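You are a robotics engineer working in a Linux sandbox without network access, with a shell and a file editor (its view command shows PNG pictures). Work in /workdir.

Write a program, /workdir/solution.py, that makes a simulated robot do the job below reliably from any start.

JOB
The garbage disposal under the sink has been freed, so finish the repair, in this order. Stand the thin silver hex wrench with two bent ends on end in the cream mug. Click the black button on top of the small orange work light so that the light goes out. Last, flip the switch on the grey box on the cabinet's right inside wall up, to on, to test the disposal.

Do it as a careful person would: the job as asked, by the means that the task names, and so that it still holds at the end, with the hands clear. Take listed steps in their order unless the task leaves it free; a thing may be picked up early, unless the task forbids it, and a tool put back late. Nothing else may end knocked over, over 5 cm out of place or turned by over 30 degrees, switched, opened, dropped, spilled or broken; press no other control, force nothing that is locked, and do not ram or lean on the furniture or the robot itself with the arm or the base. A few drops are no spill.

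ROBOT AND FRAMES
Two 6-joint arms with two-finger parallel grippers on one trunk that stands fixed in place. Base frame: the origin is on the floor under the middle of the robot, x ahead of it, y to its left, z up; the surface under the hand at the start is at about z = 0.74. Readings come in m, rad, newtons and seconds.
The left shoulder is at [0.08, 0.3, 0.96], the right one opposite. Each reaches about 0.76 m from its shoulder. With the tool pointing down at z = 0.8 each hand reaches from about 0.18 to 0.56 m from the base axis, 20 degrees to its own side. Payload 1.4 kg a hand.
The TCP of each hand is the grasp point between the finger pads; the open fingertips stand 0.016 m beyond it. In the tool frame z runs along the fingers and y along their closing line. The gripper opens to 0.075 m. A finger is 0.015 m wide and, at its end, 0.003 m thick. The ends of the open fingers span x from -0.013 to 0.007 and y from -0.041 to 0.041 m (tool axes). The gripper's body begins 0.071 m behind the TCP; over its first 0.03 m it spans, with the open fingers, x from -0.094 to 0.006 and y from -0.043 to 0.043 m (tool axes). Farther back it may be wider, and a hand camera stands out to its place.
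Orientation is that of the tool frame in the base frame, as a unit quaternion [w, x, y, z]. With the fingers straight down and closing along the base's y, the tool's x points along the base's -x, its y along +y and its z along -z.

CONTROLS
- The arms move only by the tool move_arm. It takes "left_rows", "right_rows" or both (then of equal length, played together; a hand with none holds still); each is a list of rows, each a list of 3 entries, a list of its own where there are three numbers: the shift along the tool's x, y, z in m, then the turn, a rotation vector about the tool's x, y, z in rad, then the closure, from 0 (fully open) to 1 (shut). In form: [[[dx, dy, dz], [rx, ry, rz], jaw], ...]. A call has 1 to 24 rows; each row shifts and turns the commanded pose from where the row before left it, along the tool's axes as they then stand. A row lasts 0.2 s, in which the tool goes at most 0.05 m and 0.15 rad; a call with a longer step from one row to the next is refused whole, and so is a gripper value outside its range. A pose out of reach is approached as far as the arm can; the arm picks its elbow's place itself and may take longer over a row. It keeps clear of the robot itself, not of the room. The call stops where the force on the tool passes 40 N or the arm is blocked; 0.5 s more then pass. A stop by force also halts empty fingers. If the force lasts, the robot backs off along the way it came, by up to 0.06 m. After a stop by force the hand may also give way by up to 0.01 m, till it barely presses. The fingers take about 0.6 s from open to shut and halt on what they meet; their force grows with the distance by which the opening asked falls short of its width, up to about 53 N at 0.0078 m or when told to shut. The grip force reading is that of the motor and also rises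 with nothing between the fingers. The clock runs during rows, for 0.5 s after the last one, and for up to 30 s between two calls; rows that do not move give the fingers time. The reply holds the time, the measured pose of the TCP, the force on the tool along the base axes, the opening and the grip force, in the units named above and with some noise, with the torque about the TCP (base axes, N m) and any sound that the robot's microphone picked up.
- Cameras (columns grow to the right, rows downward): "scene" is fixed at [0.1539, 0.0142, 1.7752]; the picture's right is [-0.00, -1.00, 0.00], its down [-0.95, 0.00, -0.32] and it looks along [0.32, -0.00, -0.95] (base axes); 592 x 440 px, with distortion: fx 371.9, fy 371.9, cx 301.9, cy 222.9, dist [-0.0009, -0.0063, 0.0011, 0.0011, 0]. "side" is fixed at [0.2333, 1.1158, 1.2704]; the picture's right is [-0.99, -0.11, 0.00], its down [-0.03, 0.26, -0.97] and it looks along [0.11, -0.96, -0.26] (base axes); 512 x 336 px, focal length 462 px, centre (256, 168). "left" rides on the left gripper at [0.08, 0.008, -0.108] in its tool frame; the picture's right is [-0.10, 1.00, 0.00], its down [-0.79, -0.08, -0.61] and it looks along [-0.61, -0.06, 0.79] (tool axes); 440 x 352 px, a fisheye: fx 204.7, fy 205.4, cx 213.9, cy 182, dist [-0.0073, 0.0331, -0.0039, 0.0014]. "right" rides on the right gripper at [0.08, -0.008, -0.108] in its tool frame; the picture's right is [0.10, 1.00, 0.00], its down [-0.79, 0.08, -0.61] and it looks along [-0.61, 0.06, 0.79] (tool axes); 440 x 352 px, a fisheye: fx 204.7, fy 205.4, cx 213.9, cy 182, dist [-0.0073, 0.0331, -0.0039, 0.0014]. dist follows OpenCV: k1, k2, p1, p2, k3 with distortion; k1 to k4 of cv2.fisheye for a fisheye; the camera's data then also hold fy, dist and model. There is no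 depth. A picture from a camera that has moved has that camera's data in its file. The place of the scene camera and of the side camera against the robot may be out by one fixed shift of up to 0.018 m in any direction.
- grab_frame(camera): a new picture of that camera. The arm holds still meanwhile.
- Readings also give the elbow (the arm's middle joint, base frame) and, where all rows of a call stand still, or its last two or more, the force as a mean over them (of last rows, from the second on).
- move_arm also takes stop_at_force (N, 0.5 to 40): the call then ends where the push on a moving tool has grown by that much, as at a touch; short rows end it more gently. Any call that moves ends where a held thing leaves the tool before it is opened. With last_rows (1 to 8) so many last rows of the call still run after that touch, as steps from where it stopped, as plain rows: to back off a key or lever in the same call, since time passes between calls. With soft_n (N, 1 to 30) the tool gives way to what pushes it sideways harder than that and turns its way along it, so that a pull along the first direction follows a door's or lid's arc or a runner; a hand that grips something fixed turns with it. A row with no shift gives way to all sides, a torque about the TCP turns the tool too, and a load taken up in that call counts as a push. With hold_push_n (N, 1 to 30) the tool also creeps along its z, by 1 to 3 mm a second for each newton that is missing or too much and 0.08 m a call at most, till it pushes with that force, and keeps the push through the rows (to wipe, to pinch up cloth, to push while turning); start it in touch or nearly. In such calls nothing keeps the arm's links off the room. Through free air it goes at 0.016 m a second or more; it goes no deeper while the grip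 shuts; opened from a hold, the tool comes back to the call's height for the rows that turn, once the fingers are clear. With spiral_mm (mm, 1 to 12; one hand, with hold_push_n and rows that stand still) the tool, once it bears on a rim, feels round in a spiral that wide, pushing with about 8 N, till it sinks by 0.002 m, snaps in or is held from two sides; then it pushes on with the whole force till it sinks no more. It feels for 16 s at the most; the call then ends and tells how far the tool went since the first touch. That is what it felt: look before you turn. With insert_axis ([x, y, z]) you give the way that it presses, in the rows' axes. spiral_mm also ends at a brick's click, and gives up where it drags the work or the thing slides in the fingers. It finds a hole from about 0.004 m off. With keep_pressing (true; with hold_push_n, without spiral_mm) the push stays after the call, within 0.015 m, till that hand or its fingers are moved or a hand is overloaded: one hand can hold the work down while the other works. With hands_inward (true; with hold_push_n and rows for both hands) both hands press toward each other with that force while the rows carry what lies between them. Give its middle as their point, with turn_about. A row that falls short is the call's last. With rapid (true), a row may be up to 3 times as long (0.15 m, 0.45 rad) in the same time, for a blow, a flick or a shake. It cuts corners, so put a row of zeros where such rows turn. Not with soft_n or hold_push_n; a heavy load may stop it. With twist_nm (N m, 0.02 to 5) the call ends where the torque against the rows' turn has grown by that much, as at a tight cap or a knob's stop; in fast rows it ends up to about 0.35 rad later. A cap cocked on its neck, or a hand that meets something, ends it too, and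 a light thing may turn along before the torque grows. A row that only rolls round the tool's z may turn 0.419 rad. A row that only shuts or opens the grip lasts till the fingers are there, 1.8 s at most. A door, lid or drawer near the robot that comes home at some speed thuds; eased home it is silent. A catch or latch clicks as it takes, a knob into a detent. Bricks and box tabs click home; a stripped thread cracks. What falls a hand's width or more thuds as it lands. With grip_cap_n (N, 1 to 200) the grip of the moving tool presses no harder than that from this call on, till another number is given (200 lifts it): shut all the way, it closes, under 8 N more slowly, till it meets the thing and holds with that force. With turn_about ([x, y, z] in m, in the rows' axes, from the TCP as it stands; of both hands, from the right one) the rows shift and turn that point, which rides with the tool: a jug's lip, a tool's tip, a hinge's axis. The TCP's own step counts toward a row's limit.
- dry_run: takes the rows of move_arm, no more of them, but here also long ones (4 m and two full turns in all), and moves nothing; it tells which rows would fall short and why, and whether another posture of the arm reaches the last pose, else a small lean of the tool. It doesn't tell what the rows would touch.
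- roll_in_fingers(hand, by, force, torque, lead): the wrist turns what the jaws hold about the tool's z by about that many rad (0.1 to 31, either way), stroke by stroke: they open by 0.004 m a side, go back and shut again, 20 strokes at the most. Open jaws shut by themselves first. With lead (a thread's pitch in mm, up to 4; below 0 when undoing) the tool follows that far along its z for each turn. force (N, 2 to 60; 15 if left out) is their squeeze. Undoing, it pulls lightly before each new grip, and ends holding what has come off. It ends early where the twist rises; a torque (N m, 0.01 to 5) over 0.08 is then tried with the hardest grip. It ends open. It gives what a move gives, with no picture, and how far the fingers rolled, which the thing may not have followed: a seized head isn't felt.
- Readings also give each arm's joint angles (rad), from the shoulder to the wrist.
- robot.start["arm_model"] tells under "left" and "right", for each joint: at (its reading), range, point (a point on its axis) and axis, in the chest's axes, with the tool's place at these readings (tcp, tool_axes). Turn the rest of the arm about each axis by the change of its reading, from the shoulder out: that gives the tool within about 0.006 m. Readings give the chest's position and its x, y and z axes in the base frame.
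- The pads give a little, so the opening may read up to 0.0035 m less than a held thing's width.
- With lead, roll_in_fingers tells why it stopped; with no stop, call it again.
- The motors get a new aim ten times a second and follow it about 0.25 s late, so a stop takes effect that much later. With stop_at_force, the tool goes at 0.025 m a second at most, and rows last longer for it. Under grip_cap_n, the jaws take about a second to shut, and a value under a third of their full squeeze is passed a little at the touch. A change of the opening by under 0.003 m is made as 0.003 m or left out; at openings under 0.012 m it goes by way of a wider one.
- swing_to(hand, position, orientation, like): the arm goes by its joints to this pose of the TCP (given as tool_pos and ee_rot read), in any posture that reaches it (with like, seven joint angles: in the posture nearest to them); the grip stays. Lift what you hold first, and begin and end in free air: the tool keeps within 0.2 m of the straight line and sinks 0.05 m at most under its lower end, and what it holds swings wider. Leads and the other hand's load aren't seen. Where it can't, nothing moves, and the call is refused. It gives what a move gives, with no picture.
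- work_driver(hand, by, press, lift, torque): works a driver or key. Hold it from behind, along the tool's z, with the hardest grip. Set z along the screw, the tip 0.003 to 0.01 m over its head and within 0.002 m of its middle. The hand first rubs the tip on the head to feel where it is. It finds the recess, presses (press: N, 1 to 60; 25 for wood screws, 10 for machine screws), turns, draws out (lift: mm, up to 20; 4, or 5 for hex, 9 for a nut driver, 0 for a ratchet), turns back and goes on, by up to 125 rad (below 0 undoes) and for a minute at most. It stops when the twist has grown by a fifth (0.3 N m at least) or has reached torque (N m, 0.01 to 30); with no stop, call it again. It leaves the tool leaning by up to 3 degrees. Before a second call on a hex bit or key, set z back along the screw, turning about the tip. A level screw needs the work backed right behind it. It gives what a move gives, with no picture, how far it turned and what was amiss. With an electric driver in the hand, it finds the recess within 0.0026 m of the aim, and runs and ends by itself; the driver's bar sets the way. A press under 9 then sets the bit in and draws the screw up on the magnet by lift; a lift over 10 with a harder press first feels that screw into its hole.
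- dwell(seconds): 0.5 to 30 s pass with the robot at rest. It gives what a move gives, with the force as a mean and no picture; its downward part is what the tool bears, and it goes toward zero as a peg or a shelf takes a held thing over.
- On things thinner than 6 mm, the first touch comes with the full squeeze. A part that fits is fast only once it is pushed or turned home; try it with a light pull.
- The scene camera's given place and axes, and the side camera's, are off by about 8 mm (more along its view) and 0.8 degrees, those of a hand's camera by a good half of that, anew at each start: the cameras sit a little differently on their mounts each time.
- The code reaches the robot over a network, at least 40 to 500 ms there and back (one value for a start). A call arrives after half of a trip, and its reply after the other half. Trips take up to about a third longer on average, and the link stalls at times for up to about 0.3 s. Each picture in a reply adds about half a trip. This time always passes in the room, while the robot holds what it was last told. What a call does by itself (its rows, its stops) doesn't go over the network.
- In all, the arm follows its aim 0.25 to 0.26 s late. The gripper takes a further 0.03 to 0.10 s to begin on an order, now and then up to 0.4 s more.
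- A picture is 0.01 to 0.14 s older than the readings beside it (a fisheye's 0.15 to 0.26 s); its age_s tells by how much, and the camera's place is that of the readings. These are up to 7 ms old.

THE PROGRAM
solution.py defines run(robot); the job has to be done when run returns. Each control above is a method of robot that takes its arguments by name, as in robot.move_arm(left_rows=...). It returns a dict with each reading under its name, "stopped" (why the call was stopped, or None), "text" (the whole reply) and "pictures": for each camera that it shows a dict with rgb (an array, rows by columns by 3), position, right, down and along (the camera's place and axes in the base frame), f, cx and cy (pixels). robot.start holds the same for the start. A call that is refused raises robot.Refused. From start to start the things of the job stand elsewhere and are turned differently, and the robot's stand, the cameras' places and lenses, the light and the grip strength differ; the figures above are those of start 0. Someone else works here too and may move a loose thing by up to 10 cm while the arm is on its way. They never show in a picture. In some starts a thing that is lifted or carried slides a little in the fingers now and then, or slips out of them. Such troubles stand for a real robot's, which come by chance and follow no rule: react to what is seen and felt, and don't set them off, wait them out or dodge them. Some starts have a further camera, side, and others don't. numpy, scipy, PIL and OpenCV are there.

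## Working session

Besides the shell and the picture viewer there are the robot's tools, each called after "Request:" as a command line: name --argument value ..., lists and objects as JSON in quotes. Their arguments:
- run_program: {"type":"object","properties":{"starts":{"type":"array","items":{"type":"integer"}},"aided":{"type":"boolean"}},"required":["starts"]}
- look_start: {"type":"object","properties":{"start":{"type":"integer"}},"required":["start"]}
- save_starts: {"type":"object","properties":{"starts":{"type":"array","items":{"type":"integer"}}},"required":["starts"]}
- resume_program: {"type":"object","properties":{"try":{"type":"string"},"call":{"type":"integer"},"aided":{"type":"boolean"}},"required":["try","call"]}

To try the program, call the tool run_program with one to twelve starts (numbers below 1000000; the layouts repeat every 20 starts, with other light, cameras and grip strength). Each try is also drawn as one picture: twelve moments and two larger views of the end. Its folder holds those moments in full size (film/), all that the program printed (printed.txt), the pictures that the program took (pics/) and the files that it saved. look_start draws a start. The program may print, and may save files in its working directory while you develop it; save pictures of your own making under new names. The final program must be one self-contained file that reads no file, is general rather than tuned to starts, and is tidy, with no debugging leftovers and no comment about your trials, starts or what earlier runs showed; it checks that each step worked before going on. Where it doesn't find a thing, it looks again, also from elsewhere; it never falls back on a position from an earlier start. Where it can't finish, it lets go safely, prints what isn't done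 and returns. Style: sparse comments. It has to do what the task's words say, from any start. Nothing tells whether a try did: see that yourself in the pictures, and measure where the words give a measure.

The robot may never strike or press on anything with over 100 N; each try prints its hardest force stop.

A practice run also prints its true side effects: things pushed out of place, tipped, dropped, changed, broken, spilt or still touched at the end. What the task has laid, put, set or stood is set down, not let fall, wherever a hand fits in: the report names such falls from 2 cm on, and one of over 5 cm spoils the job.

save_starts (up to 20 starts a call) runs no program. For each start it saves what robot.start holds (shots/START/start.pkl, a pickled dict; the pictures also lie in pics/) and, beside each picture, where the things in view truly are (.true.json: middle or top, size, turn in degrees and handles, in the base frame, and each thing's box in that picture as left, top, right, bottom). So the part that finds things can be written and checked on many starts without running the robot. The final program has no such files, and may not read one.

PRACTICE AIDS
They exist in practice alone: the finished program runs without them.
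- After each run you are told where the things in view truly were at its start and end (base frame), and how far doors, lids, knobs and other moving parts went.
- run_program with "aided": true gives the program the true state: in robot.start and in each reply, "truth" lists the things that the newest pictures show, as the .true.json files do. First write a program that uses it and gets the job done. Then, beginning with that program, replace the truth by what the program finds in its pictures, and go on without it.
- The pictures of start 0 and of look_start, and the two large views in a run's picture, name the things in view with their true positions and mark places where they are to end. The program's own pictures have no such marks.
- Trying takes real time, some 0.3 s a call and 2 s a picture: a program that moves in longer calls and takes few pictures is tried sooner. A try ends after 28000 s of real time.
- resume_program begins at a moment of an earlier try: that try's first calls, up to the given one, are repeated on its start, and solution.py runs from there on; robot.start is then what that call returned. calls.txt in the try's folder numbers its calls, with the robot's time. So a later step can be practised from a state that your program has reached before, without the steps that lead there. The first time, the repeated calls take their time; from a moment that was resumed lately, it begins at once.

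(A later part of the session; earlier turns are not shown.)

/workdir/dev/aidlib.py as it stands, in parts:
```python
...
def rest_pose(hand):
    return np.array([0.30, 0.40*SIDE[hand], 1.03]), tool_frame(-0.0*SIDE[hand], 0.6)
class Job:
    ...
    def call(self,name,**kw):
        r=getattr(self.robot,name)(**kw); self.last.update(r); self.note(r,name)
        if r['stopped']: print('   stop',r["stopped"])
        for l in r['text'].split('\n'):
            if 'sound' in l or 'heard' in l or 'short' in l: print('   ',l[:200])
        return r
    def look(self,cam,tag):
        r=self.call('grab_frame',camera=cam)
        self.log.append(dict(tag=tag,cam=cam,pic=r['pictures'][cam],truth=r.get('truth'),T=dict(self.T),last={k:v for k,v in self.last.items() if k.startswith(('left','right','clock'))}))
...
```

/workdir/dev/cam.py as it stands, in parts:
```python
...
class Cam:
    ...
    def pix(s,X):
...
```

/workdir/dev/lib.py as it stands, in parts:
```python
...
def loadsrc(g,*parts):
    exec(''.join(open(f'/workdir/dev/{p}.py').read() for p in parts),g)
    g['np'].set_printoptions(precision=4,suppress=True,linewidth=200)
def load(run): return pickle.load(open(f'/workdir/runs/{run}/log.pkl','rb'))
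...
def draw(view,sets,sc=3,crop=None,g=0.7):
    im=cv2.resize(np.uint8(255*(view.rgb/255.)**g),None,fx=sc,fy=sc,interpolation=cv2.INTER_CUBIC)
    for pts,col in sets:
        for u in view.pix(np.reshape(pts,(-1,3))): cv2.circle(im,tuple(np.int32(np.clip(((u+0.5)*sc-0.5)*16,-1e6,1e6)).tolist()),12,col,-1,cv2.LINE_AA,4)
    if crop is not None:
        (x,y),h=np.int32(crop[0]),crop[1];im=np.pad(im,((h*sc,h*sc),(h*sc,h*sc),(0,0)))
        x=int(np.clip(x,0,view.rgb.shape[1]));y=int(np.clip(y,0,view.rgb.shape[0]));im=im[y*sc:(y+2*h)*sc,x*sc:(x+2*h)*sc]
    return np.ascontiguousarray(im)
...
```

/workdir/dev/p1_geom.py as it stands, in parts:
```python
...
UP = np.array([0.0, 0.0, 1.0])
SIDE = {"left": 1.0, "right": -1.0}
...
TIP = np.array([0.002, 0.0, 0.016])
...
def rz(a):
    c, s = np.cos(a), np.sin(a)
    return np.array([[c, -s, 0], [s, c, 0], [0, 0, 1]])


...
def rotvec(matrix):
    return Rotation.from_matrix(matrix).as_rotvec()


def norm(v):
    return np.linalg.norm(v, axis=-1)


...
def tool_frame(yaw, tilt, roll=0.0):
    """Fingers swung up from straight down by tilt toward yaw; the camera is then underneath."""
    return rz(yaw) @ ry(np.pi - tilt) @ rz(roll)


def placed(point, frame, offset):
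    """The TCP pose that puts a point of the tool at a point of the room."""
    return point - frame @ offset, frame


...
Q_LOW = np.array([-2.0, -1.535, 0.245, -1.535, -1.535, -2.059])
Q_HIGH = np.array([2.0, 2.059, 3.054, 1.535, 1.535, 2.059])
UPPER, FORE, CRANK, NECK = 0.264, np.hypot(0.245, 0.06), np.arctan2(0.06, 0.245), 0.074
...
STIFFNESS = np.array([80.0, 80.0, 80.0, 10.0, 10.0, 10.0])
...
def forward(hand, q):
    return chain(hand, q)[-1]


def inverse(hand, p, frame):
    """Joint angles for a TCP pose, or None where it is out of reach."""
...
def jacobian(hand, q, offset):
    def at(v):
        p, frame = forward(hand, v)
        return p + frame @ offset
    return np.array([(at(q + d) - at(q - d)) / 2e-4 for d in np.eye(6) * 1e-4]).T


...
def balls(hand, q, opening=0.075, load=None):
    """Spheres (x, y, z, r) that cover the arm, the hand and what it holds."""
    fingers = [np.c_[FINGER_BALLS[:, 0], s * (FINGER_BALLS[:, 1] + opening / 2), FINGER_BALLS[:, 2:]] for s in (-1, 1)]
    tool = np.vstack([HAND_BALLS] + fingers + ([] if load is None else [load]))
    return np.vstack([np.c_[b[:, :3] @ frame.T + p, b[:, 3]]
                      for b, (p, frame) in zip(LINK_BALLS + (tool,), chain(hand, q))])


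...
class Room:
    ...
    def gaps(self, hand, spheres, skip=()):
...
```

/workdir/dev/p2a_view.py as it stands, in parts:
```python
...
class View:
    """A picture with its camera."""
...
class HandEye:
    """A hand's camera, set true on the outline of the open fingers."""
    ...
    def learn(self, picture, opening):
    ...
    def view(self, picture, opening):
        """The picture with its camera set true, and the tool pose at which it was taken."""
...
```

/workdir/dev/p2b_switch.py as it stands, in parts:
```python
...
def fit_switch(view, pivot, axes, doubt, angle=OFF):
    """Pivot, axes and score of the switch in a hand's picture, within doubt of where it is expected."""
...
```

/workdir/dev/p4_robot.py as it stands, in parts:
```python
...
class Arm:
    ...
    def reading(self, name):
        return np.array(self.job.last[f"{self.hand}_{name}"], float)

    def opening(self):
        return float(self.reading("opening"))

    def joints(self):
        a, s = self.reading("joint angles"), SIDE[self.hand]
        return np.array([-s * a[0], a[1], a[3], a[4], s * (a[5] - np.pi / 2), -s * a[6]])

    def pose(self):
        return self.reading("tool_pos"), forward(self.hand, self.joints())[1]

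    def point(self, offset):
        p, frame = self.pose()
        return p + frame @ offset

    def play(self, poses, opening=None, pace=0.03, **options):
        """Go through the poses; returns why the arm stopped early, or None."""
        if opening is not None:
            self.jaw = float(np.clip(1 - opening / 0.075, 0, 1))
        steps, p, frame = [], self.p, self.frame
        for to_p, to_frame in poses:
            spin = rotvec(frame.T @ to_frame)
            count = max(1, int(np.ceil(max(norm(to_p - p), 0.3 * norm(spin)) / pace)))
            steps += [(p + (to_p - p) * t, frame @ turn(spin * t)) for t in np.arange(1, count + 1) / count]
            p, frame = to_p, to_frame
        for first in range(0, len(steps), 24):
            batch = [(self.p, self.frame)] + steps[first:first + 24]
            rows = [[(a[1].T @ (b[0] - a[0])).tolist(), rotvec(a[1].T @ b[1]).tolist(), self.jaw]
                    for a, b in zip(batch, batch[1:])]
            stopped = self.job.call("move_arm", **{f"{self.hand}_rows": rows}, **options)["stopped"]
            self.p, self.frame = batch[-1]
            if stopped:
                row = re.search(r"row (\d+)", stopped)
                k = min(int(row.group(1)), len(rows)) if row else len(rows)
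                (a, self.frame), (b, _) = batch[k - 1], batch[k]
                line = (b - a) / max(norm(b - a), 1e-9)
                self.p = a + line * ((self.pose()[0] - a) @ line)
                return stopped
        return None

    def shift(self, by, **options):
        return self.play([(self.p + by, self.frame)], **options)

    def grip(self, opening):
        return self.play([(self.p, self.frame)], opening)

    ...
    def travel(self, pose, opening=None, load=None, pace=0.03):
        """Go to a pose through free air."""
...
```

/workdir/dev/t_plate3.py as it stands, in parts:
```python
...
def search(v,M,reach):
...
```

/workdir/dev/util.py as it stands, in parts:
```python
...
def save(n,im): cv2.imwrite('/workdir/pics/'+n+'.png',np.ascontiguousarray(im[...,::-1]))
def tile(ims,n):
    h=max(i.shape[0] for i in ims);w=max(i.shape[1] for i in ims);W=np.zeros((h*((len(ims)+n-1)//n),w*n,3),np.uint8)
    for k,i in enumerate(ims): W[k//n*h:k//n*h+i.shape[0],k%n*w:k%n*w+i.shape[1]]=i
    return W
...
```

```bash
cd /workdir/dev; export OMP_NUM_THREADS=1 OPENBLAS_NUM_THREADS=1; python - <<'E'
s=open('p4_robot.py').read()
s=s.replace('''            if stopped:
                row =''','''            if stopped and "now the measured one" in stopped:
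                self.p, self.frame = self.pose()
            elif stopped:
                row =''').replace('''@ line)
                return stopped''','''@ line)
            if stopped:
                return stopped''')
open('p4_robot.py','w').write(s)
E
cat > e3.py <<'E'
    T=job.T;room=job.room;st=job.robot.start
    t=T['disposal switch'];pv,ax=room.cabinet=np.array(t['pivot']),rz(np.arctan2(-t['axis'][0],t['axis'][1]))
    inward=np.arctan2(ax[1,0],ax[0,0])
    RIDGE=np.array([-0.010,0,0.007]);CORNER=np.array([-0.0204,0,-0.0131])
    opts=[]
    for hand,yaw,rise in itertools.product(SIDE,np.radians(np.arange(-40,13,4)),np.radians([12,16,20,25])):
        F=tool_frame(inward+yaw,np.pi/2+rise)
        for short in (0,0.002,0.004,0.006,0.008):
            qs=[inverse(hand,*placed(pv+ax@(CORNER+d)-short*F[:,2],F,RIDGE)) for d in([0,0,-0.003],[-0.004,0,0.012],[-0.06,0,0])]
            if all(q is not None for q in qs):
                gap=min(np.delete(room.gaps(hand,balls(hand,q,0.0)),[-8,-4]).min() for q in qs)
                opts.append((min(gap,0.02)/0.02+0.5*min(qs[0][2]-CRANK,0.4)/0.4+rise-0.6*abs(yaw+0.2)-200*short,hand,F,np.degrees([yaw,rise]),gap,short));break
    _,h,F,ang,gap,short=max(opts,key=lambda o:o[0]);print(h,ang,gap,short)
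    a=job.arms[h];eye=HandEye(st['pictures'][h],*a.pose());print('eye',eye.learn(st['pictures'][h],0.075),eye.error)
    a.shift(0.08*UP);a.travel(rest_pose(h))
    if abs(pv[0]-0.73)+abs(pv[1]+0.039)<0.005:
        b=job.arms['right'];b.shift(0.08*UP);a.travel((np.array([0.42,0.15,1.03]),tool_frame(0,0)))
        for k,roll in enumerate((0,0.6,1.2)):
            b.travel(placed(np.array([0.355,0.14,0.995]),tool_frame(1.2,np.pi/2,roll),TIP),0.0);job.look('left','back%d'%k)
        b.travel(rest_pose('right'));a.travel(rest_pose(h))
    fw=F[:,2]*[1,1,0];fw/=norm(fw)
    P,A=pv,ax
    def under(back,down=0.004): return P+A@(CORNER-down*UP)-back*fw
    def see(tag,doubt):
        nonlocal P,A
        job.look(h,tag);v=eye.view(job.log[-1]['pic'],a.opening());P,A,val=fit_switch(v,P,A,doubt)
        print(tag,'off',(P-pv)@ax,rotvec(ax.T@A),round(val,2),'ridge',(v.tool[0]+v.tool[1]@RIDGE-P)@A-CORNER)
    a.travel(placed(under(0.16),F,RIDGE),0.04);see('sw160',0.04)
    a.travel(placed(under(0.10),F,RIDGE))
    x,y,z,w=Rotation.from_matrix(F).as_quat();p=placed(under(0.09),F,RIDGE)[0]
    job.call('swing_to',hand=h,position=p.tolist(),orientation=[w,x,y,z]);a.p,a.frame=p,F
    qc=inverse(h,a.p,a.frame)
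    def go(q1,opening=None,step=0.02):
        nonlocal qc
        q1=np.clip(q1,Q_LOW,Q_HIGH);n=int(np.abs(q1-qc).max()/step)+1
        s=a.play([forward(h,qc+(q1-qc)*t) for t in np.arange(1,n+1)/n],opening,pace=0.045);qc=q1
        if s: qc=a.joints()
        return s
    def ik(p):
        while True:
            q=inverse(h,*placed(p,F,RIDGE))
            if q is not None: return q
            p=p-0.0003*fw
    def reach(p,opening,within=0.003,tries=5):
        qd=ik(p)
        for k in range(tries):
            e=qd-a.joints()
            if k>0:
                d=p-a.point(RIDGE)
                if norm(d)<within: break
                J=jacobian(h,a.joints(),RIDGE);e=0.6*e
            go(qc+e,opening);print('    err',(p-a.point(RIDGE))@ax*1000,'lag',qc-a.joints())
        return qd
    reach(under(0.05),0.035,0.005);see('sw50',0.015);reach(under(0.022),0.035,0.002);see('sw22',0.008)
    a.grip(0.0);qd=reach(under(0),0.0,0.0015);see('sw0',0.005);job.look('side','sw0')
    J=jacobian(h,qd,RIDGE);p0=a.point(RIDGE);q0=qc.copy();out=-A[:,0]
    for k in range(1,12):
        Fk=1.3*k
        q=q0+ik(under(0)+out*0.0008*k)-qd+J.T@((UP+0.5*out)*Fk)/STIFFNESS
        s=go(q,step=1);print('push',k,round(Fk,1),'moved',(a.point(RIDGE)-p0)@ax*1000,'F',a.reading('wrist_force')@ax,'lever',T['disposal switch']['now'],'q',a.joints()-qd)
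        if s or T['disposal switch']['now']>20 or a.point(RIDGE)[2]-p0[2]>0.03: break
    job.look(h,'swup');job.look('side','swup')
    here=a.point(RIDGE);go(a.joints());reach(here-0.05*fw,0.0,1,1);a.grip(0.05);job.look(h,'after');print('RESULT',T['disposal switch']['now'])
    r=job.call('dwell',seconds=1);print(r['text'][-300:])
E
cat p1_geom.py p2a_view.py p2b_switch.py p3_plan.py p4_robot.py aidlib.py e3.py > ../solution.py; python -c "import ast;ast.parse(open('../solution.py').read())"
```

```text
(no output)
```

Request:
run_program --starts '[0,13]' --aided true

```text
start 0: the program crashed; ended at 6 s after 3 calls; force stops 0; side effects: none; picture: runs/008_start0/film.png
truly, at the start (base frame, m): offset hex wrench middle [0.297, 0.125, 0.743], turned -40.0 degrees; mug middle [0.327, -0.141, 0.787], turned 176.0 degrees; work light button middle [0.378, 0.25, 0.825], slid to -0.0 (shut 0.0, open 0.003); disposal switch middle [0.717, -0.039, 1.034], turned to -25.0 degrees (shut -25.0, open 25.0); work light middle [0.378, 0.25, 0.781], turned -90.0 degrees; radish end middle [0.495, -0.27, 0.751], turned 25.0 degrees; radish end middle [0.483, -0.225, 0.75], turned -5.0 degrees; water pump pliers middle [0.493, 0.179, 0.748], turned -82.0 degrees; radish end middle [0.495, -0.18, 0.751], turned -35.0 degrees; adjustable spanner middle [0.42, 0.48, 0.748], turned -90.0 degrees; tongs middle [0.595, -0.276, 0.755], turned -90.0 degrees; flat screwdriver middle [0.593, 0.21, 0.755], turned -96.0 degrees; right cabinet door middle [0.607, -0.328, 1.047], turned to 177.0 degrees (shut 0.0, open 178.0); scrubbing brush middle [0.472, -0.54, 0.782], turned -5.0 degrees; carrot end middle [0.513, -0.067, 0.755], turned -90.0 degrees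; scrap bowl middle [0.513, -0.05, 0.774], turned -90.0 degrees
truly, at the end (base frame, m): offset hex wrench middle [0.297, 0.125, 0.743], turned -40.0 degrees; mug middle [0.327, -0.141, 0.787], turned 176.0 degrees; work light button middle [0.378, 0.25, 0.825], slid to -0.0 (shut 0.0, open 0.003); disposal switch middle [0.717, -0.039, 1.034], turned to -25.0 degrees (shut -25.0, open 25.0); right cabinet door middle [0.607, -0.328, 1.047], turned to 177.0 degrees (shut 0.0, open 178.0); radish end middle [0.495, -0.27, 0.751], turned 25.0 degrees; radish end middle [0.483, -0.225, 0.75], turned -5.0 degrees; radish end middle [0.495, -0.18, 0.751], turned -35.0 degrees; tongs middle [0.595, -0.276, 0.755], turned -90.0 degrees; work light middle [0.378, 0.25, 0.781], turned -90.0 degrees; scrubbing brush middle [0.472, -0.54, 0.782], turned -5.0 degrees; adjustable spanner middle [0.42, 0.48, 0.748], turned -90.0 degrees; carrot end middle [0.513, -0.067, 0.755], turned -90.0 degrees; scrap bowl middle [0.513, -0.05, 0.774], turned -90.0 degrees; carrot end middle [0.498, -0.041, 0.755], turned -10.0 degrees; carrot end middle [0.528, -0.042, 0.755], turned -50.0 degrees
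truly, parts that move: work light button slides from 0 (shut) to 3 (open) mm: -0 at the start, -0 to -0 on the way, -0 at the end; disposal switch turns from -25 (shut) to 25 (open) degrees: -25 at the start, -25 to -25 on the way, -25 at the end; right cabinet door turns from 0 (shut) to 178 (open) degrees: 177 at the start, 177 to 177 on the way, 177 at the end
left [-24.  25.] 0.01992531667805473 0
eye 0.8794171411112436 [-0.0005  0.0027 -0.0036 -0.0027  0.0004  0.0018]
Traceback (most recent call last):
  File "solution.py", line 708, in run
    try: work(job)
         ~~~~^^^^^
  File "solution.py", line 727, in work
    b=job.arms['right'];b.shift(0.08*UP);a.travel((np.array([0.42,0.15,1.03]),tool_frame(0,0)))
                                         ~~~~~~~~^^^^^^^^^^^^^^^^^^^^^^^^^^^^^^^^^^^^^^^^^^^^^^
  File "solution.py", line 678, in travel
    raise Trouble(f"no clear way for the {self.hand} arm")
<run_path>.Trouble: no clear way for the left arm

start 13: the program ran to its end; ended at 43 s after 29 calls; force stops 0; side effects: none; picture: runs/008_start13/film.png
truly, at the start (base frame, m): offset hex wrench middle [0.328, -0.045, 0.743], turned -39.0 degrees; mug middle [0.377, -0.28, 0.787], turned -65.0 degrees; work light button middle [0.475, 0.15, 0.825], slid to -0.0 (shut 0.0, open 0.003); disposal switch middle [0.817, -0.139, 1.034], turned to -25.0 degrees (shut -25.0, open 25.0); adjustable spanner middle [0.52, 0.38, 0.748], turned -90.0 degrees; work light middle [0.475, 0.15, 0.781], turned -90.0 degrees; radish end middle [0.58, -0.325, 0.75], turned -5.0 degrees; radish end middle [0.592, -0.28, 0.751], turned -35.0 degrees; radish end middle [0.592, -0.37, 0.751], turned 25.0 degrees; carrot end middle [0.61, -0.167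, 0.755], turned -90.0 degrees; scrap bowl middle [0.61, -0.15, 0.774], turned -90.0 degrees; carrot end middle [0.595, -0.141, 0.755], turned -10.0 degrees; carrot end middle [0.625, -0.142, 0.755], turned -50.0 degrees; water pump pliers middle [0.59, 0.079, 0.748], turned -82.0 degrees; sponge middle [0.55, 0.555, 0.756]; tongs middle [0.692, -0.376, 0.755], turned -90.0 degrees
truly, at the end (base frame, m): offset hex wrench middle [0.328, -0.045, 0.743], turned -39.0 degrees; mug middle [0.377, -0.28, 0.787], turned -65.0 degrees; work light button middle [0.475, 0.15, 0.825], slid to -0.0 (shut 0.0, open 0.003); disposal switch middle [0.817, -0.139, 1.034], turned to -25.0 degrees (shut -25.0, open 25.0); adjustable spanner middle [0.52, 0.38, 0.748], turned -90.0 degrees; work light middle [0.475, 0.15, 0.781], turned -90.0 degrees; scrap bowl middle [0.61, -0.15, 0.774], turned -90.0 degrees; carrot end middle [0.625, -0.142, 0.755], turned -50.0 degrees; carrot end middle [0.595, -0.141, 0.755], turned -10.0 degrees; right cabinet door middle [0.707, -0.428, 1.047], turned to 177.0 degrees (shut 0.0, open 178.0); water pump pliers middle [0.59, 0.079, 0.748], turned -82.0 degrees; sponge middle [0.55, 0.555, 0.756]; radish end middle [0.592, -0.28, 0.751], turned -35.0 degrees; tongs middle [0.692, -0.376, 0.755], turned -90.0 degrees; radish end middle [0.58, -0.325, 0.75], turned -5.0 degrees; flat screwdriver middle [0.69, 0.11, 0.755], turned -96.0 degrees
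truly, parts that move: work light button slides from 0 (shut) to 3 (open) mm: -0 at the start, -0 to -0 on the way, -0 at the end; disposal switch turns from -25 (shut) to 25 (open) degrees: -25 at the start, -25 to -23 on the way, -25 at the end; right cabinet door turns from 0 (shut) to 178 (open) degrees: 177 at the start, 177 to 177 on the way, 177 at the end
right [-8. 16.] 0.007690420980484995 0
eye 0.8142726404115644 [ 0.0036 -0.0001  0.0056 -0.0002  0.0012 -0.005 ]
sw160 off [-0.0109  0.0013  0.0242] [ 0.0866 -0.1008  0.0753] 0.55 ridge [-0.1498  0.0287 -0.0106]
    err [-0.0315  0.0683 -0.611 ] lag [-0.0052  0.0129 -0.0056  0.0069  0.0101  0.0099]
sw50 off [-0.0102 -0.0052  0.0201] [ 0.0811 -0.0872  0.0578] 0.68 ridge [-0.0478  0.0163  0.0045]
    err [ 0.1807  1.0865 -0.3757] lag [-0.0051  0.0131 -0.0056  0.01    0.015   0.0086]
sw22 off [-0.0104 -0.0074  0.0197] [ 0.0882 -0.0816  0.0432] 0.73 ridge [-0.0205  0.0045 -0.0012]
    err [ 0.3418 -0.4001  0.0879] lag [-0.0023  0.0108 -0.0083  0.0142  0.0021  0.0018]
sw0 off [-0.0094 -0.008   0.0188] [ 0.0805 -0.072   0.0666] 0.68 ridge [-0.0004  0.0015 -0.0022]
push 1 1.3 moved [0.0376 0.1514 1.4181] F [-4.5 -0.8 -2.7] lever -25.0 q [ 0.0012  0.0053 -0.0043 -0.0131 -0.0022  0.0019]
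push 2 2.6 moved [-0.4184 -0.0836  3.2662] F [14.1  4.3 -3.5] lever -24.8 q [ 0.0012  0.0093 -0.0053 -0.0301 -0.0002  0.0019]
push 3 3.9 moved [-0.5739 -0.2012  4.1824] F [10.2  3.8 -3.9] lever -24.4 q [ 0.0012  0.0053 -0.0003 -0.0361 -0.0002  0.0019]
push 4 5.2 moved [-1.3405 -0.2223  6.1015] F [16.9  5.8 -6.1] lever -23.6 q [ 0.0012  0.0023  0.0047 -0.0441 -0.0002  0.0019]
push 5 6.5 moved [-2.785   0.0636  7.514 ] F [15.3  5.6 -6.7] lever -23.0 q [ 0.0012 -0.0067  0.0237 -0.0581 -0.0002  0.0019]
push 6 7.8 moved [-3.463  -0.4612  8.2354] F [16.   5.3 -7.6] lever -23.0 q [ 0.0012 -0.0117  0.0347 -0.0711 -0.0002  0.0019]
   stop stopped in row 1 (right hand): the arm was blocked (hand on something outside); the commanded pose is now the measured one
push 7 9.1 moved [-3.5512  0.4766 -3.8842] F [ 1.9  1.4 -0.7] lever -25.0 q [ 0.0032 -0.0207  0.0677 -0.0581 -0.0002  0.0019]
    err [-2.2264  1.0051  3.1068] lag [ 0.003  -0.0193  0.0127  0.0293 -0.0039 -0.0075]
RESULT -25.0
rque: [-0.01, 0.03, 0.01]
right_opening: 0.0499
right_gripper_force: 0.1
right_joint angles: [0.346, 1.028, 0.0, 1.201, -0.981, 2.033, -0.141]
right_elbow: [0.291, -0.2168, 1.0962]
chest position: [-0.0001, 0.0002, 0.96]
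chest axes: [[1.0, 0.0, 0.0], [0.0, 1.0, 0.0], [0.0, 0.0, 1.0]]
stops so far: 1
```

```bash
cd /workdir/dev; cut -c1-150 ../runs/008_start13/calls.txt; cat > z5.py <<'E'
from lib import *
loadsrc(globals(),'p1_geom','p2a_view')
ims=[]
for e in load(sys.argv[1]):
    v=View(e['pic']);pv=np.array(e['T']['disposal switch']['pivot'])
    if len(sys.argv)>2 and not re.search(sys.argv[2],e['tag']): continue
    im=draw(v,[],*( (7,(v.pix(pv),28)) if e['cam']=='side' else (4,(v.pix(pv),49))),0.6);cv2.putText(im,e['tag'],(5,15),0,.5,(255,255,0));ims.append(im)
save('o',tile(ims,4))
E
python z5.py 008_start13
```

```text
1 2.4 s move_arm
2 4.8 s move_arm
3 10.2 s move_arm
4 10.2 s grab_frame
5 14.1 s move_arm
6 14.9 s swing_to
7 18.3 s move_arm
8 18.3 s grab_frame
9 21.9 s move_arm
10 21.9 s grab_frame
11 23.2 s move_arm
12 26.6 s move_arm
13 26.6 s grab_frame
14 26.9 s grab_frame
15 27.7 s move_arm
16 28.4 s move_arm
17 29.2 s move_arm
18 30.0 s move_arm
19 30.7 s move_arm
20 31.5 s move_arm
21 32.8 s move_arm
22 32.9 s grab_frame
23 33.0 s grab_frame
24 33.8 s move_arm
25 39.1 s move_arm
26 39.9 s move_arm
27 41.1 s move_arm
28 41.1 s grab_frame
29 42.7 s dwell
```

View /workdir/pics/o.png

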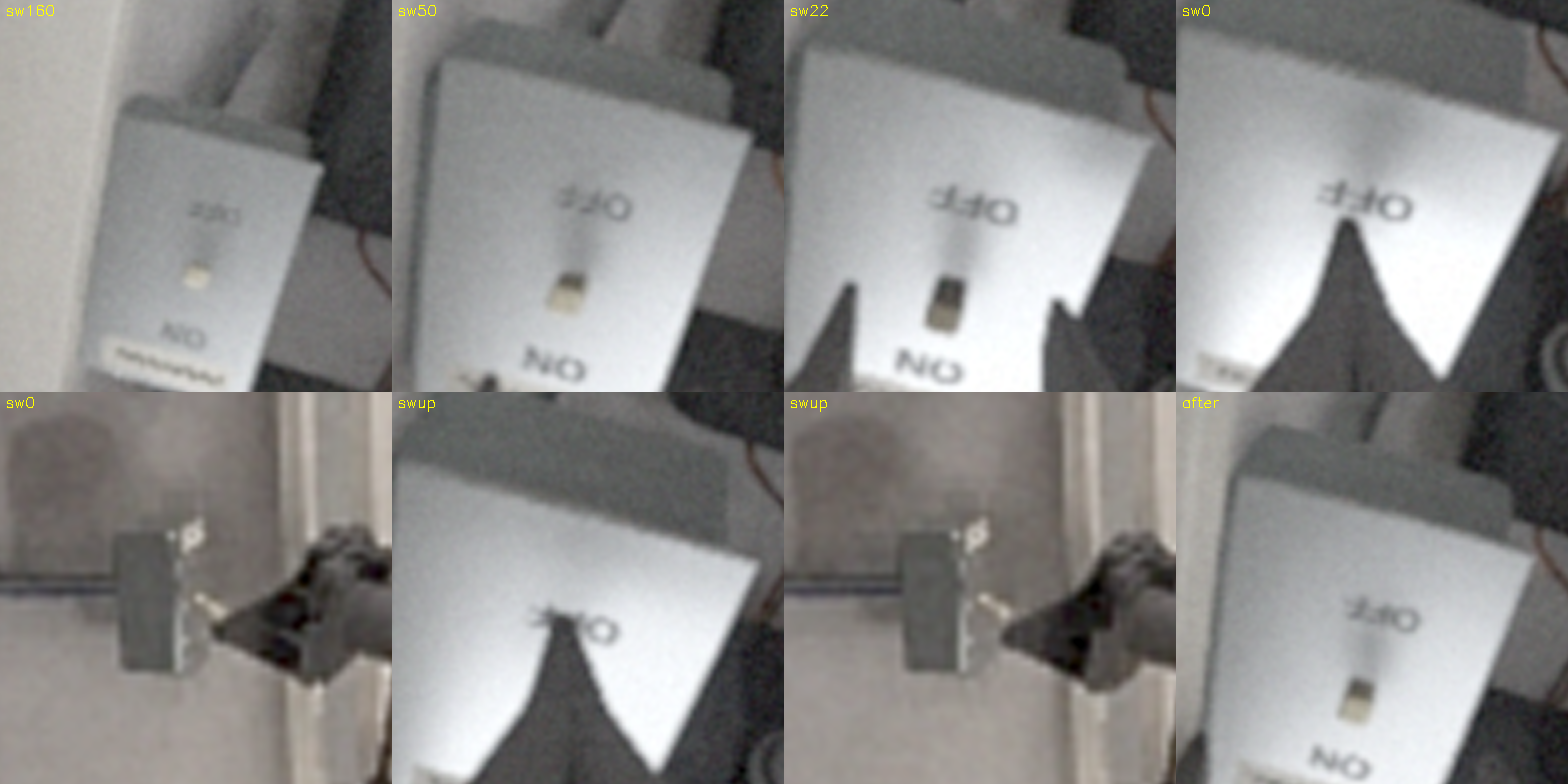

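```bash
cd /workdir/dev; cat > e4.py <<'E'
    T=job.T;h='right';a=job.arms[h];RIDGE=np.array([-0.010,0,0.007]);out=np.array([-1.0,0,0])
    qd=a.joints();qc=qd+np.array([-0.0023,0.0108,-0.0083,0.0142,0.0021,0.0018]);a.p,a.frame=forward(h,qc);q0=qc.copy()
    J=jacobian(h,qd,RIDGE);p0=a.point(RIDGE)
    def rep(tag,r=None):
        print(tag,job.last['clock'],'moved',(a.point(RIDGE)-p0)*1000,'F',a.reading('wrist_force'),'lever',T['disposal switch']['now'],'q',a.joints()-qd)
    def rows(qs,**kw):
        P=[(a.p,a.frame)]+[forward(h,q) for q in qs]
        r=job.call('move_arm',right_rows=[[(x[1].T@(y[0]-x[0])).tolist(),rotvec(x[1].T@y[1]).tolist(),1] for x,y in zip(P,P[1:])],**kw);a.p,a.frame=P[-1];return r
    job.look('side','x')
    ff=lambda F,o=0.5:q0+J.T@((UP+o*out)*F)/STIFFNESS
    VARIANT
    job.look('side','x');job.look(h,'x')
E
cat > mk4.sh <<'E'
python - "$1" <<'P'
import sys
s=''.join(open(f'/workdir/dev/{p}.py').read() for p in 'p1_geom p2a_view p2b_switch p3_plan p4_robot aidlib e4'.split())
open('/workdir/solution.py','w').write(s.replace('VARIANT',sys.argv[1].replace('\n','\n    ')))
P
E
bash mk4.sh "r=rows([ff(2.6*k) for k in range(1,8)]);rep('fast');print(r['text'][:600])"
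```

```text
(no output)
```

Request:
resume_program --try "008_start13" --call 12 --aided true

```text
start 13: the program ran to its end; ended at 29 s after 4 calls; force stops 1, the hardest at 40 N; side effects: none; picture: runs/009_start13/film.png
truly, at the start (base frame, m): offset hex wrench middle [0.328, -0.045, 0.743], turned -39.0 degrees; mug middle [0.377, -0.28, 0.787], turned -65.0 degrees; work light button middle [0.475, 0.15, 0.825], slid to -0.0 (shut 0.0, open 0.003); disposal switch middle [0.817, -0.139, 1.034], turned to -25.0 degrees (shut -25.0, open 25.0); adjustable spanner middle [0.52, 0.38, 0.748], turned -90.0 degrees; work light middle [0.475, 0.15, 0.781], turned -90.0 degrees; radish end middle [0.58, -0.325, 0.75], turned -5.0 degrees; radish end middle [0.592, -0.28, 0.751], turned -35.0 degrees; radish end middle [0.592, -0.37, 0.751], turned 25.0 degrees; carrot end middle [0.61, -0.167, 0.755], turned -90.0 degrees; scrap bowl middle [0.61, -0.15, 0.774], turned -90.0 degrees; carrot end middle [0.595, -0.141, 0.755], turned -10.0 degrees; carrot end middle [0.625, -0.142, 0.755], turned -50.0 degrees; water pump pliers middle [0.59, 0.079, 0.748], turned -82.0 degrees; sponge middle [0.55, 0.555, 0.756]; tongs middle [0.692, -0.376, 0.755], turned -90.0 degrees
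truly, at the end (base frame, m): offset hex wrench middle [0.328, -0.045, 0.743], turned -39.0 degrees; mug middle [0.377, -0.28, 0.787], turned -65.0 degrees; work light button middle [0.475, 0.15, 0.825], slid to -0.0 (shut 0.0, open 0.003); disposal switch middle [0.817, -0.139, 1.046], turned to 25.0 degrees (shut -25.0, open 25.0); adjustable spanner middle [0.52, 0.38, 0.748], turned -90.0 degrees; work light middle [0.475, 0.15, 0.781], turned -90.0 degrees; right cabinet door middle [0.707, -0.428, 1.047], turned to 177.0 degrees (shut 0.0, open 178.0); water pump pliers middle [0.59, 0.079, 0.748], turned -82.0 degrees; sponge middle [0.55, 0.555, 0.756]; scrap bowl middle [0.61, -0.15, 0.774], turned -90.0 degrees; carrot end middle [0.625, -0.142, 0.755], turned -50.0 degrees; carrot end middle [0.61, -0.167, 0.755], turned -90.0 degrees; carrot end middle [0.595, -0.141, 0.755], turned -10.0 degrees; flat screwdriver middle [0.69, 0.11, 0.755], turned -96.0 degrees; tongs middle [0.692, -0.376, 0.755], turned -90.0 degrees; radish end middle [0.592, -0.28, 0.751], turned -35.0 degrees
truly, parts that move: work light button slides from 0 (shut) to 3 (open) mm: -0 at the start, -0 to -0 on the way, -0 at the end; disposal switch turns from -25 (shut) to 25 (open) degrees: -25 at the start, -25 to 25 on the way, 25 at the end; right cabinet door turns from 0 (shut) to 178 (open) degrees: 177 at the start, 177 to 177 on the way, 177 at the end
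   stop stopped in row 7 (right hand): the force on the tool passed its limit at 40 N (the readings are from after the stop); the commanded pose is now the measured one
    heard: click
fast 29.0 moved [-7.8481  0.1412 14.8085] F [12.1  3.8 -2.4] lever 25.0 q [ 0.018 -0.023  0.024 -0.047 -0.066 -0.011]
clock: 29.0
left_tool_pos: [0.398, 0.3031, 0.8855]
left_ee_rot: [0.002, 0.001, 1.0, 0.003]
left_wrist_force: [-0.5, 0.7, -0.5]
left_ft_torque: [0.01, -0.01, 0.02]
left_opening: 0.0749
left_gripper_force: 0.1
left_joint angles: [-0.005, 0.466, 0.0, 1.625, 1.045, 1.578, -0.007]
left_elbow: [0.199, 0.3011, 1.1959]
right_tool_pos: [0.789, -0.144, 1.0438]
right_ee_rot: [0.807, 0.068, 0.583, -0.065]
right_wrist_force: [12.1, 3.8, -2.4]
right_ft_torque: [0.05, 0.04, -0.05]
right_opening: 0.0
right_gripper_force: 0.1
right_joint angles: [0.323, 1.26, 0.0, 0.682, -0.731, 2.061, -0.14]
right_elbow: [0.3
```

```bash
cd /workdir/dev; bash mk4.sh "for Fm in (7,9,11,13,15,17):
    n=int(np.ceil(Fm/2.7));r=rows([ff(Fm*k/n,0.3) for k in range(1,n+1)]);rep('up %d'%Fm)
    if T['disposal switch']['now']>20: break
    if r['stopped']: a.p,a.frame=a.pose();rows([q0])
    else: rows([ff(Fm*k/n,0.3) for k in range(n-1,-1,-1)])
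    rep('  down')
    for _ in range(2): q0=q0+0.7*(qd-a.joints());rows([q0])
    rep('  back')"
```

```text
(no output)
```

Request:
resume_program --try "008_start13" --call 12 --aided true

```text
start 13: the program ran to its end; ended at 37 s after 12 calls; force stops 0; side effects: none; picture: runs/010_start13/film.png
truly, at the start (base frame, m): offset hex wrench middle [0.328, -0.045, 0.743], turned -39.0 degrees; mug middle [0.377, -0.28, 0.787], turned -65.0 degrees; work light button middle [0.475, 0.15, 0.825], slid to -0.0 (shut 0.0, open 0.003); disposal switch middle [0.817, -0.139, 1.034], turned to -25.0 degrees (shut -25.0, open 25.0); adjustable spanner middle [0.52, 0.38, 0.748], turned -90.0 degrees; work light middle [0.475, 0.15, 0.781], turned -90.0 degrees; radish end middle [0.58, -0.325, 0.75], turned -5.0 degrees; radish end middle [0.592, -0.28, 0.751], turned -35.0 degrees; radish end middle [0.592, -0.37, 0.751], turned 25.0 degrees; carrot end middle [0.61, -0.167, 0.755], turned -90.0 degrees; scrap bowl middle [0.61, -0.15, 0.774], turned -90.0 degrees; carrot end middle [0.595, -0.141, 0.755], turned -10.0 degrees; carrot end middle [0.625, -0.142, 0.755], turned -50.0 degrees; water pump pliers middle [0.59, 0.079, 0.748], turned -82.0 degrees; sponge middle [0.55, 0.555, 0.756]; tongs middle [0.692, -0.376, 0.755], turned -90.0 degrees
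truly, at the end (base frame, m): offset hex wrench middle [0.328, -0.045, 0.743], turned -39.0 degrees; mug middle [0.377, -0.28, 0.787], turned -65.0 degrees; work light button middle [0.475, 0.15, 0.825], slid to -0.0 (shut 0.0, open 0.003); disposal switch middle [0.817, -0.139, 1.046], turned to 25.0 degrees (shut -25.0, open 25.0); adjustable spanner middle [0.52, 0.38, 0.748], turned -90.0 degrees; work light middle [0.475, 0.15, 0.781], turned -90.0 degrees; right cabinet door middle [0.707, -0.428, 1.047], turned to 177.0 degrees (shut 0.0, open 178.0); water pump pliers middle [0.59, 0.079, 0.748], turned -82.0 degrees; scrap bowl middle [0.61, -0.15, 0.774], turned -90.0 degrees; sponge middle [0.55, 0.555, 0.756]; carrot end middle [0.625, -0.142, 0.755], turned -50.0 degrees; carrot end middle [0.61, -0.167, 0.755], turned -90.0 degrees; carrot end middle [0.595, -0.141, 0.755], turned -10.0 degrees; flat screwdriver middle [0.69, 0.11, 0.755], turned -96.0 degrees; tongs middle [0.692, -0.376, 0.755], turned -90.0 degrees; radish end middle [0.592, -0.28, 0.751], turned -35.0 degrees
truly, parts that move: work light button slides from 0 (shut) to 3 (open) mm: -0 at the start, -0 to -0 on the way, -0 at the end; disposal switch turns from -25 (shut) to 25 (open) degrees: -25 at the start, -25 to 25 on the way, 25 at the end; right cabinet door turns from 0 (shut) to 178 (open) degrees: 177 at the start, 177 to 177 on the way, 177 at the end
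up 7 27.8 moved [-1.5658  0.8674  6.1467] F [-23.   -7.9  -5.5] lever -22.8 q [ 0.006 -0.005  0.    -0.011 -0.014  0.   ]
  down 29.0 moved [0.711  0.0874 0.1617] F [-17.6  -4.6   2. ] lever -25.0 q [ 0.002  0.005 -0.016  0.021 -0.005  0.002]
  back 30.5 moved [ 0.975   0.8526 -4.2228] F [3.9 1.6 1.2] lever -25.0 q [ 0.     0.01  -0.005  0.002  0.004  0.   ]
   stop stopped in row 4 (right hand): the arm was blocked (hand on something outside); the commanded pose is now the measured one
up 9 32.5 moved [-0.5098  0.1168 -6.9697] F [ 0.9  0.2 -0.9] lever -25.0 q [ 0.006  0.007  0.     0.009 -0.023  0.   ]
  down 33.3 moved [ 0.0824 -0.2849 -2.0289] F [ 3.6  0.8 -0.7] lever -25.0 q [-0.001  0.009  0.012 -0.04   0.012  0.   ]
  back 34.8 moved [-0.547  -1.3136  0.7474] F [ 3.7  2.2 -2.7] lever -25.0 q [-0.001  0.     0.012 -0.025  0.005  0.   ]
   stop stopped in row 5 (right hand): the arm was blocked (hand on something outside); the commanded pose is now the measured one
    heard: click
up 11 36.9 moved [-7.1067 -2.4715 18.5884] F [-2.5 -0.6 -1.7] lever 25.0 q [ 0.006 -0.032  0.049 -0.082 -0.023  0.   ]
```

```bash
cd /workdir/dev; python - <<'E'
s=open('e3.py').read()
a=s.index("    if abs(pv[0]-0.73)");b=s.index("    fw=F[:,2]")
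s=s[:a]+s[b:]
a=s.index("    x,y,z,w=Rotation");b=s.index("    def go(")
s=s[:a]+'''    qc=None
    def sync():
        nonlocal qc
        x,y,z,w=Rotation.from_matrix(F).as_quat();p=placed(under(0.08),F,RIDGE)[0]
        job.call('swing_to',hand=h,position=p.tolist(),orientation=[w,x,y,z]);a.p,a.frame=p,F
        qc=inverse(h,a.p,a.frame)
'''+s[b:]
s=s.replace(";print('    err',(p-a.point(RIDGE))@ax*1000,'lag',qc-a.joints())","")
s=s.replace("        return qd\n","        if within<0.002: print('   err',((p-a.point(RIDGE))@ax*1000).round(1),k,'bend',round(a.joints()[2]-CRANK,2))\n        return qd\n")
s=s.replace("print(tag,'off',(P-pv)@ax,rotvec(ax.T@A),round(val,2),'ridge',(v.tool[0]+v.tool[1]@RIDGE-P)@A-CORNER)","print(tag,'off',((P-pv)@ax*1000).round(1),round(val,2),'ridge',(((v.tool[0]+v.tool[1]@RIDGE-P)@A-CORNER)*1000).round(1))")
a=s.index("    reach(under(0.05)")
s=s[:a]+'''    for Fm in (15,21):
        sync();reach(under(0.05),0.035,0.005);see('sw50',0.015);reach(under(0.022),0.035,0.002);see('sw22',0.008)
        a.grip(0.0);qd=reach(under(0),0.0,0.0015);see('sw0',0.005);job.look('side','sw0')
        J=jacobian(h,qd,RIDGE);p0=a.point(RIDGE);out=-A[:,0];n=int(np.ceil(Fm/2.5))
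        s=a.play([forward(h,np.clip(qc+J.T@((UP+0.25*out)*Fm*k/n)/STIFFNESS,Q_LOW,Q_HIGH)) for k in range(1,n+1)],pace=0.049)
        print('push',Fm,'moved',((a.point(RIDGE)-p0)@ax*1000).round(1),'lever',T['disposal switch']['now']);job.look('side','swup')
        here=a.point(RIDGE);Fh=a.pose()[1];a.play([placed(here,Fh,RIDGE)],pace=0.045);a.play([placed(here-0.06*fw,Fh,RIDGE)],0.035,pace=0.008)
        a.play([placed(under(0.08),F,RIDGE)]);job.look(h,'after');print('RESULT',T['disposal switch']['now'])
        if T['disposal switch']['now']>20: break
'''
open('e3.py','w').write(s)
s=open('aidlib.py').read()
s=s.replace("""print('   stop',r["stopped"])""","""print('   stop',r["stopped"][:90])""")
open('aidlib.py','w').write(s)
E
cat p1_geom.py p2a_view.py p2b_switch.py p3_plan.py p4_robot.py aidlib.py e3.py > ../solution.py; python -c "import ast;ast.parse(open('../solution.py').read())"
```

```text
(no output)
```

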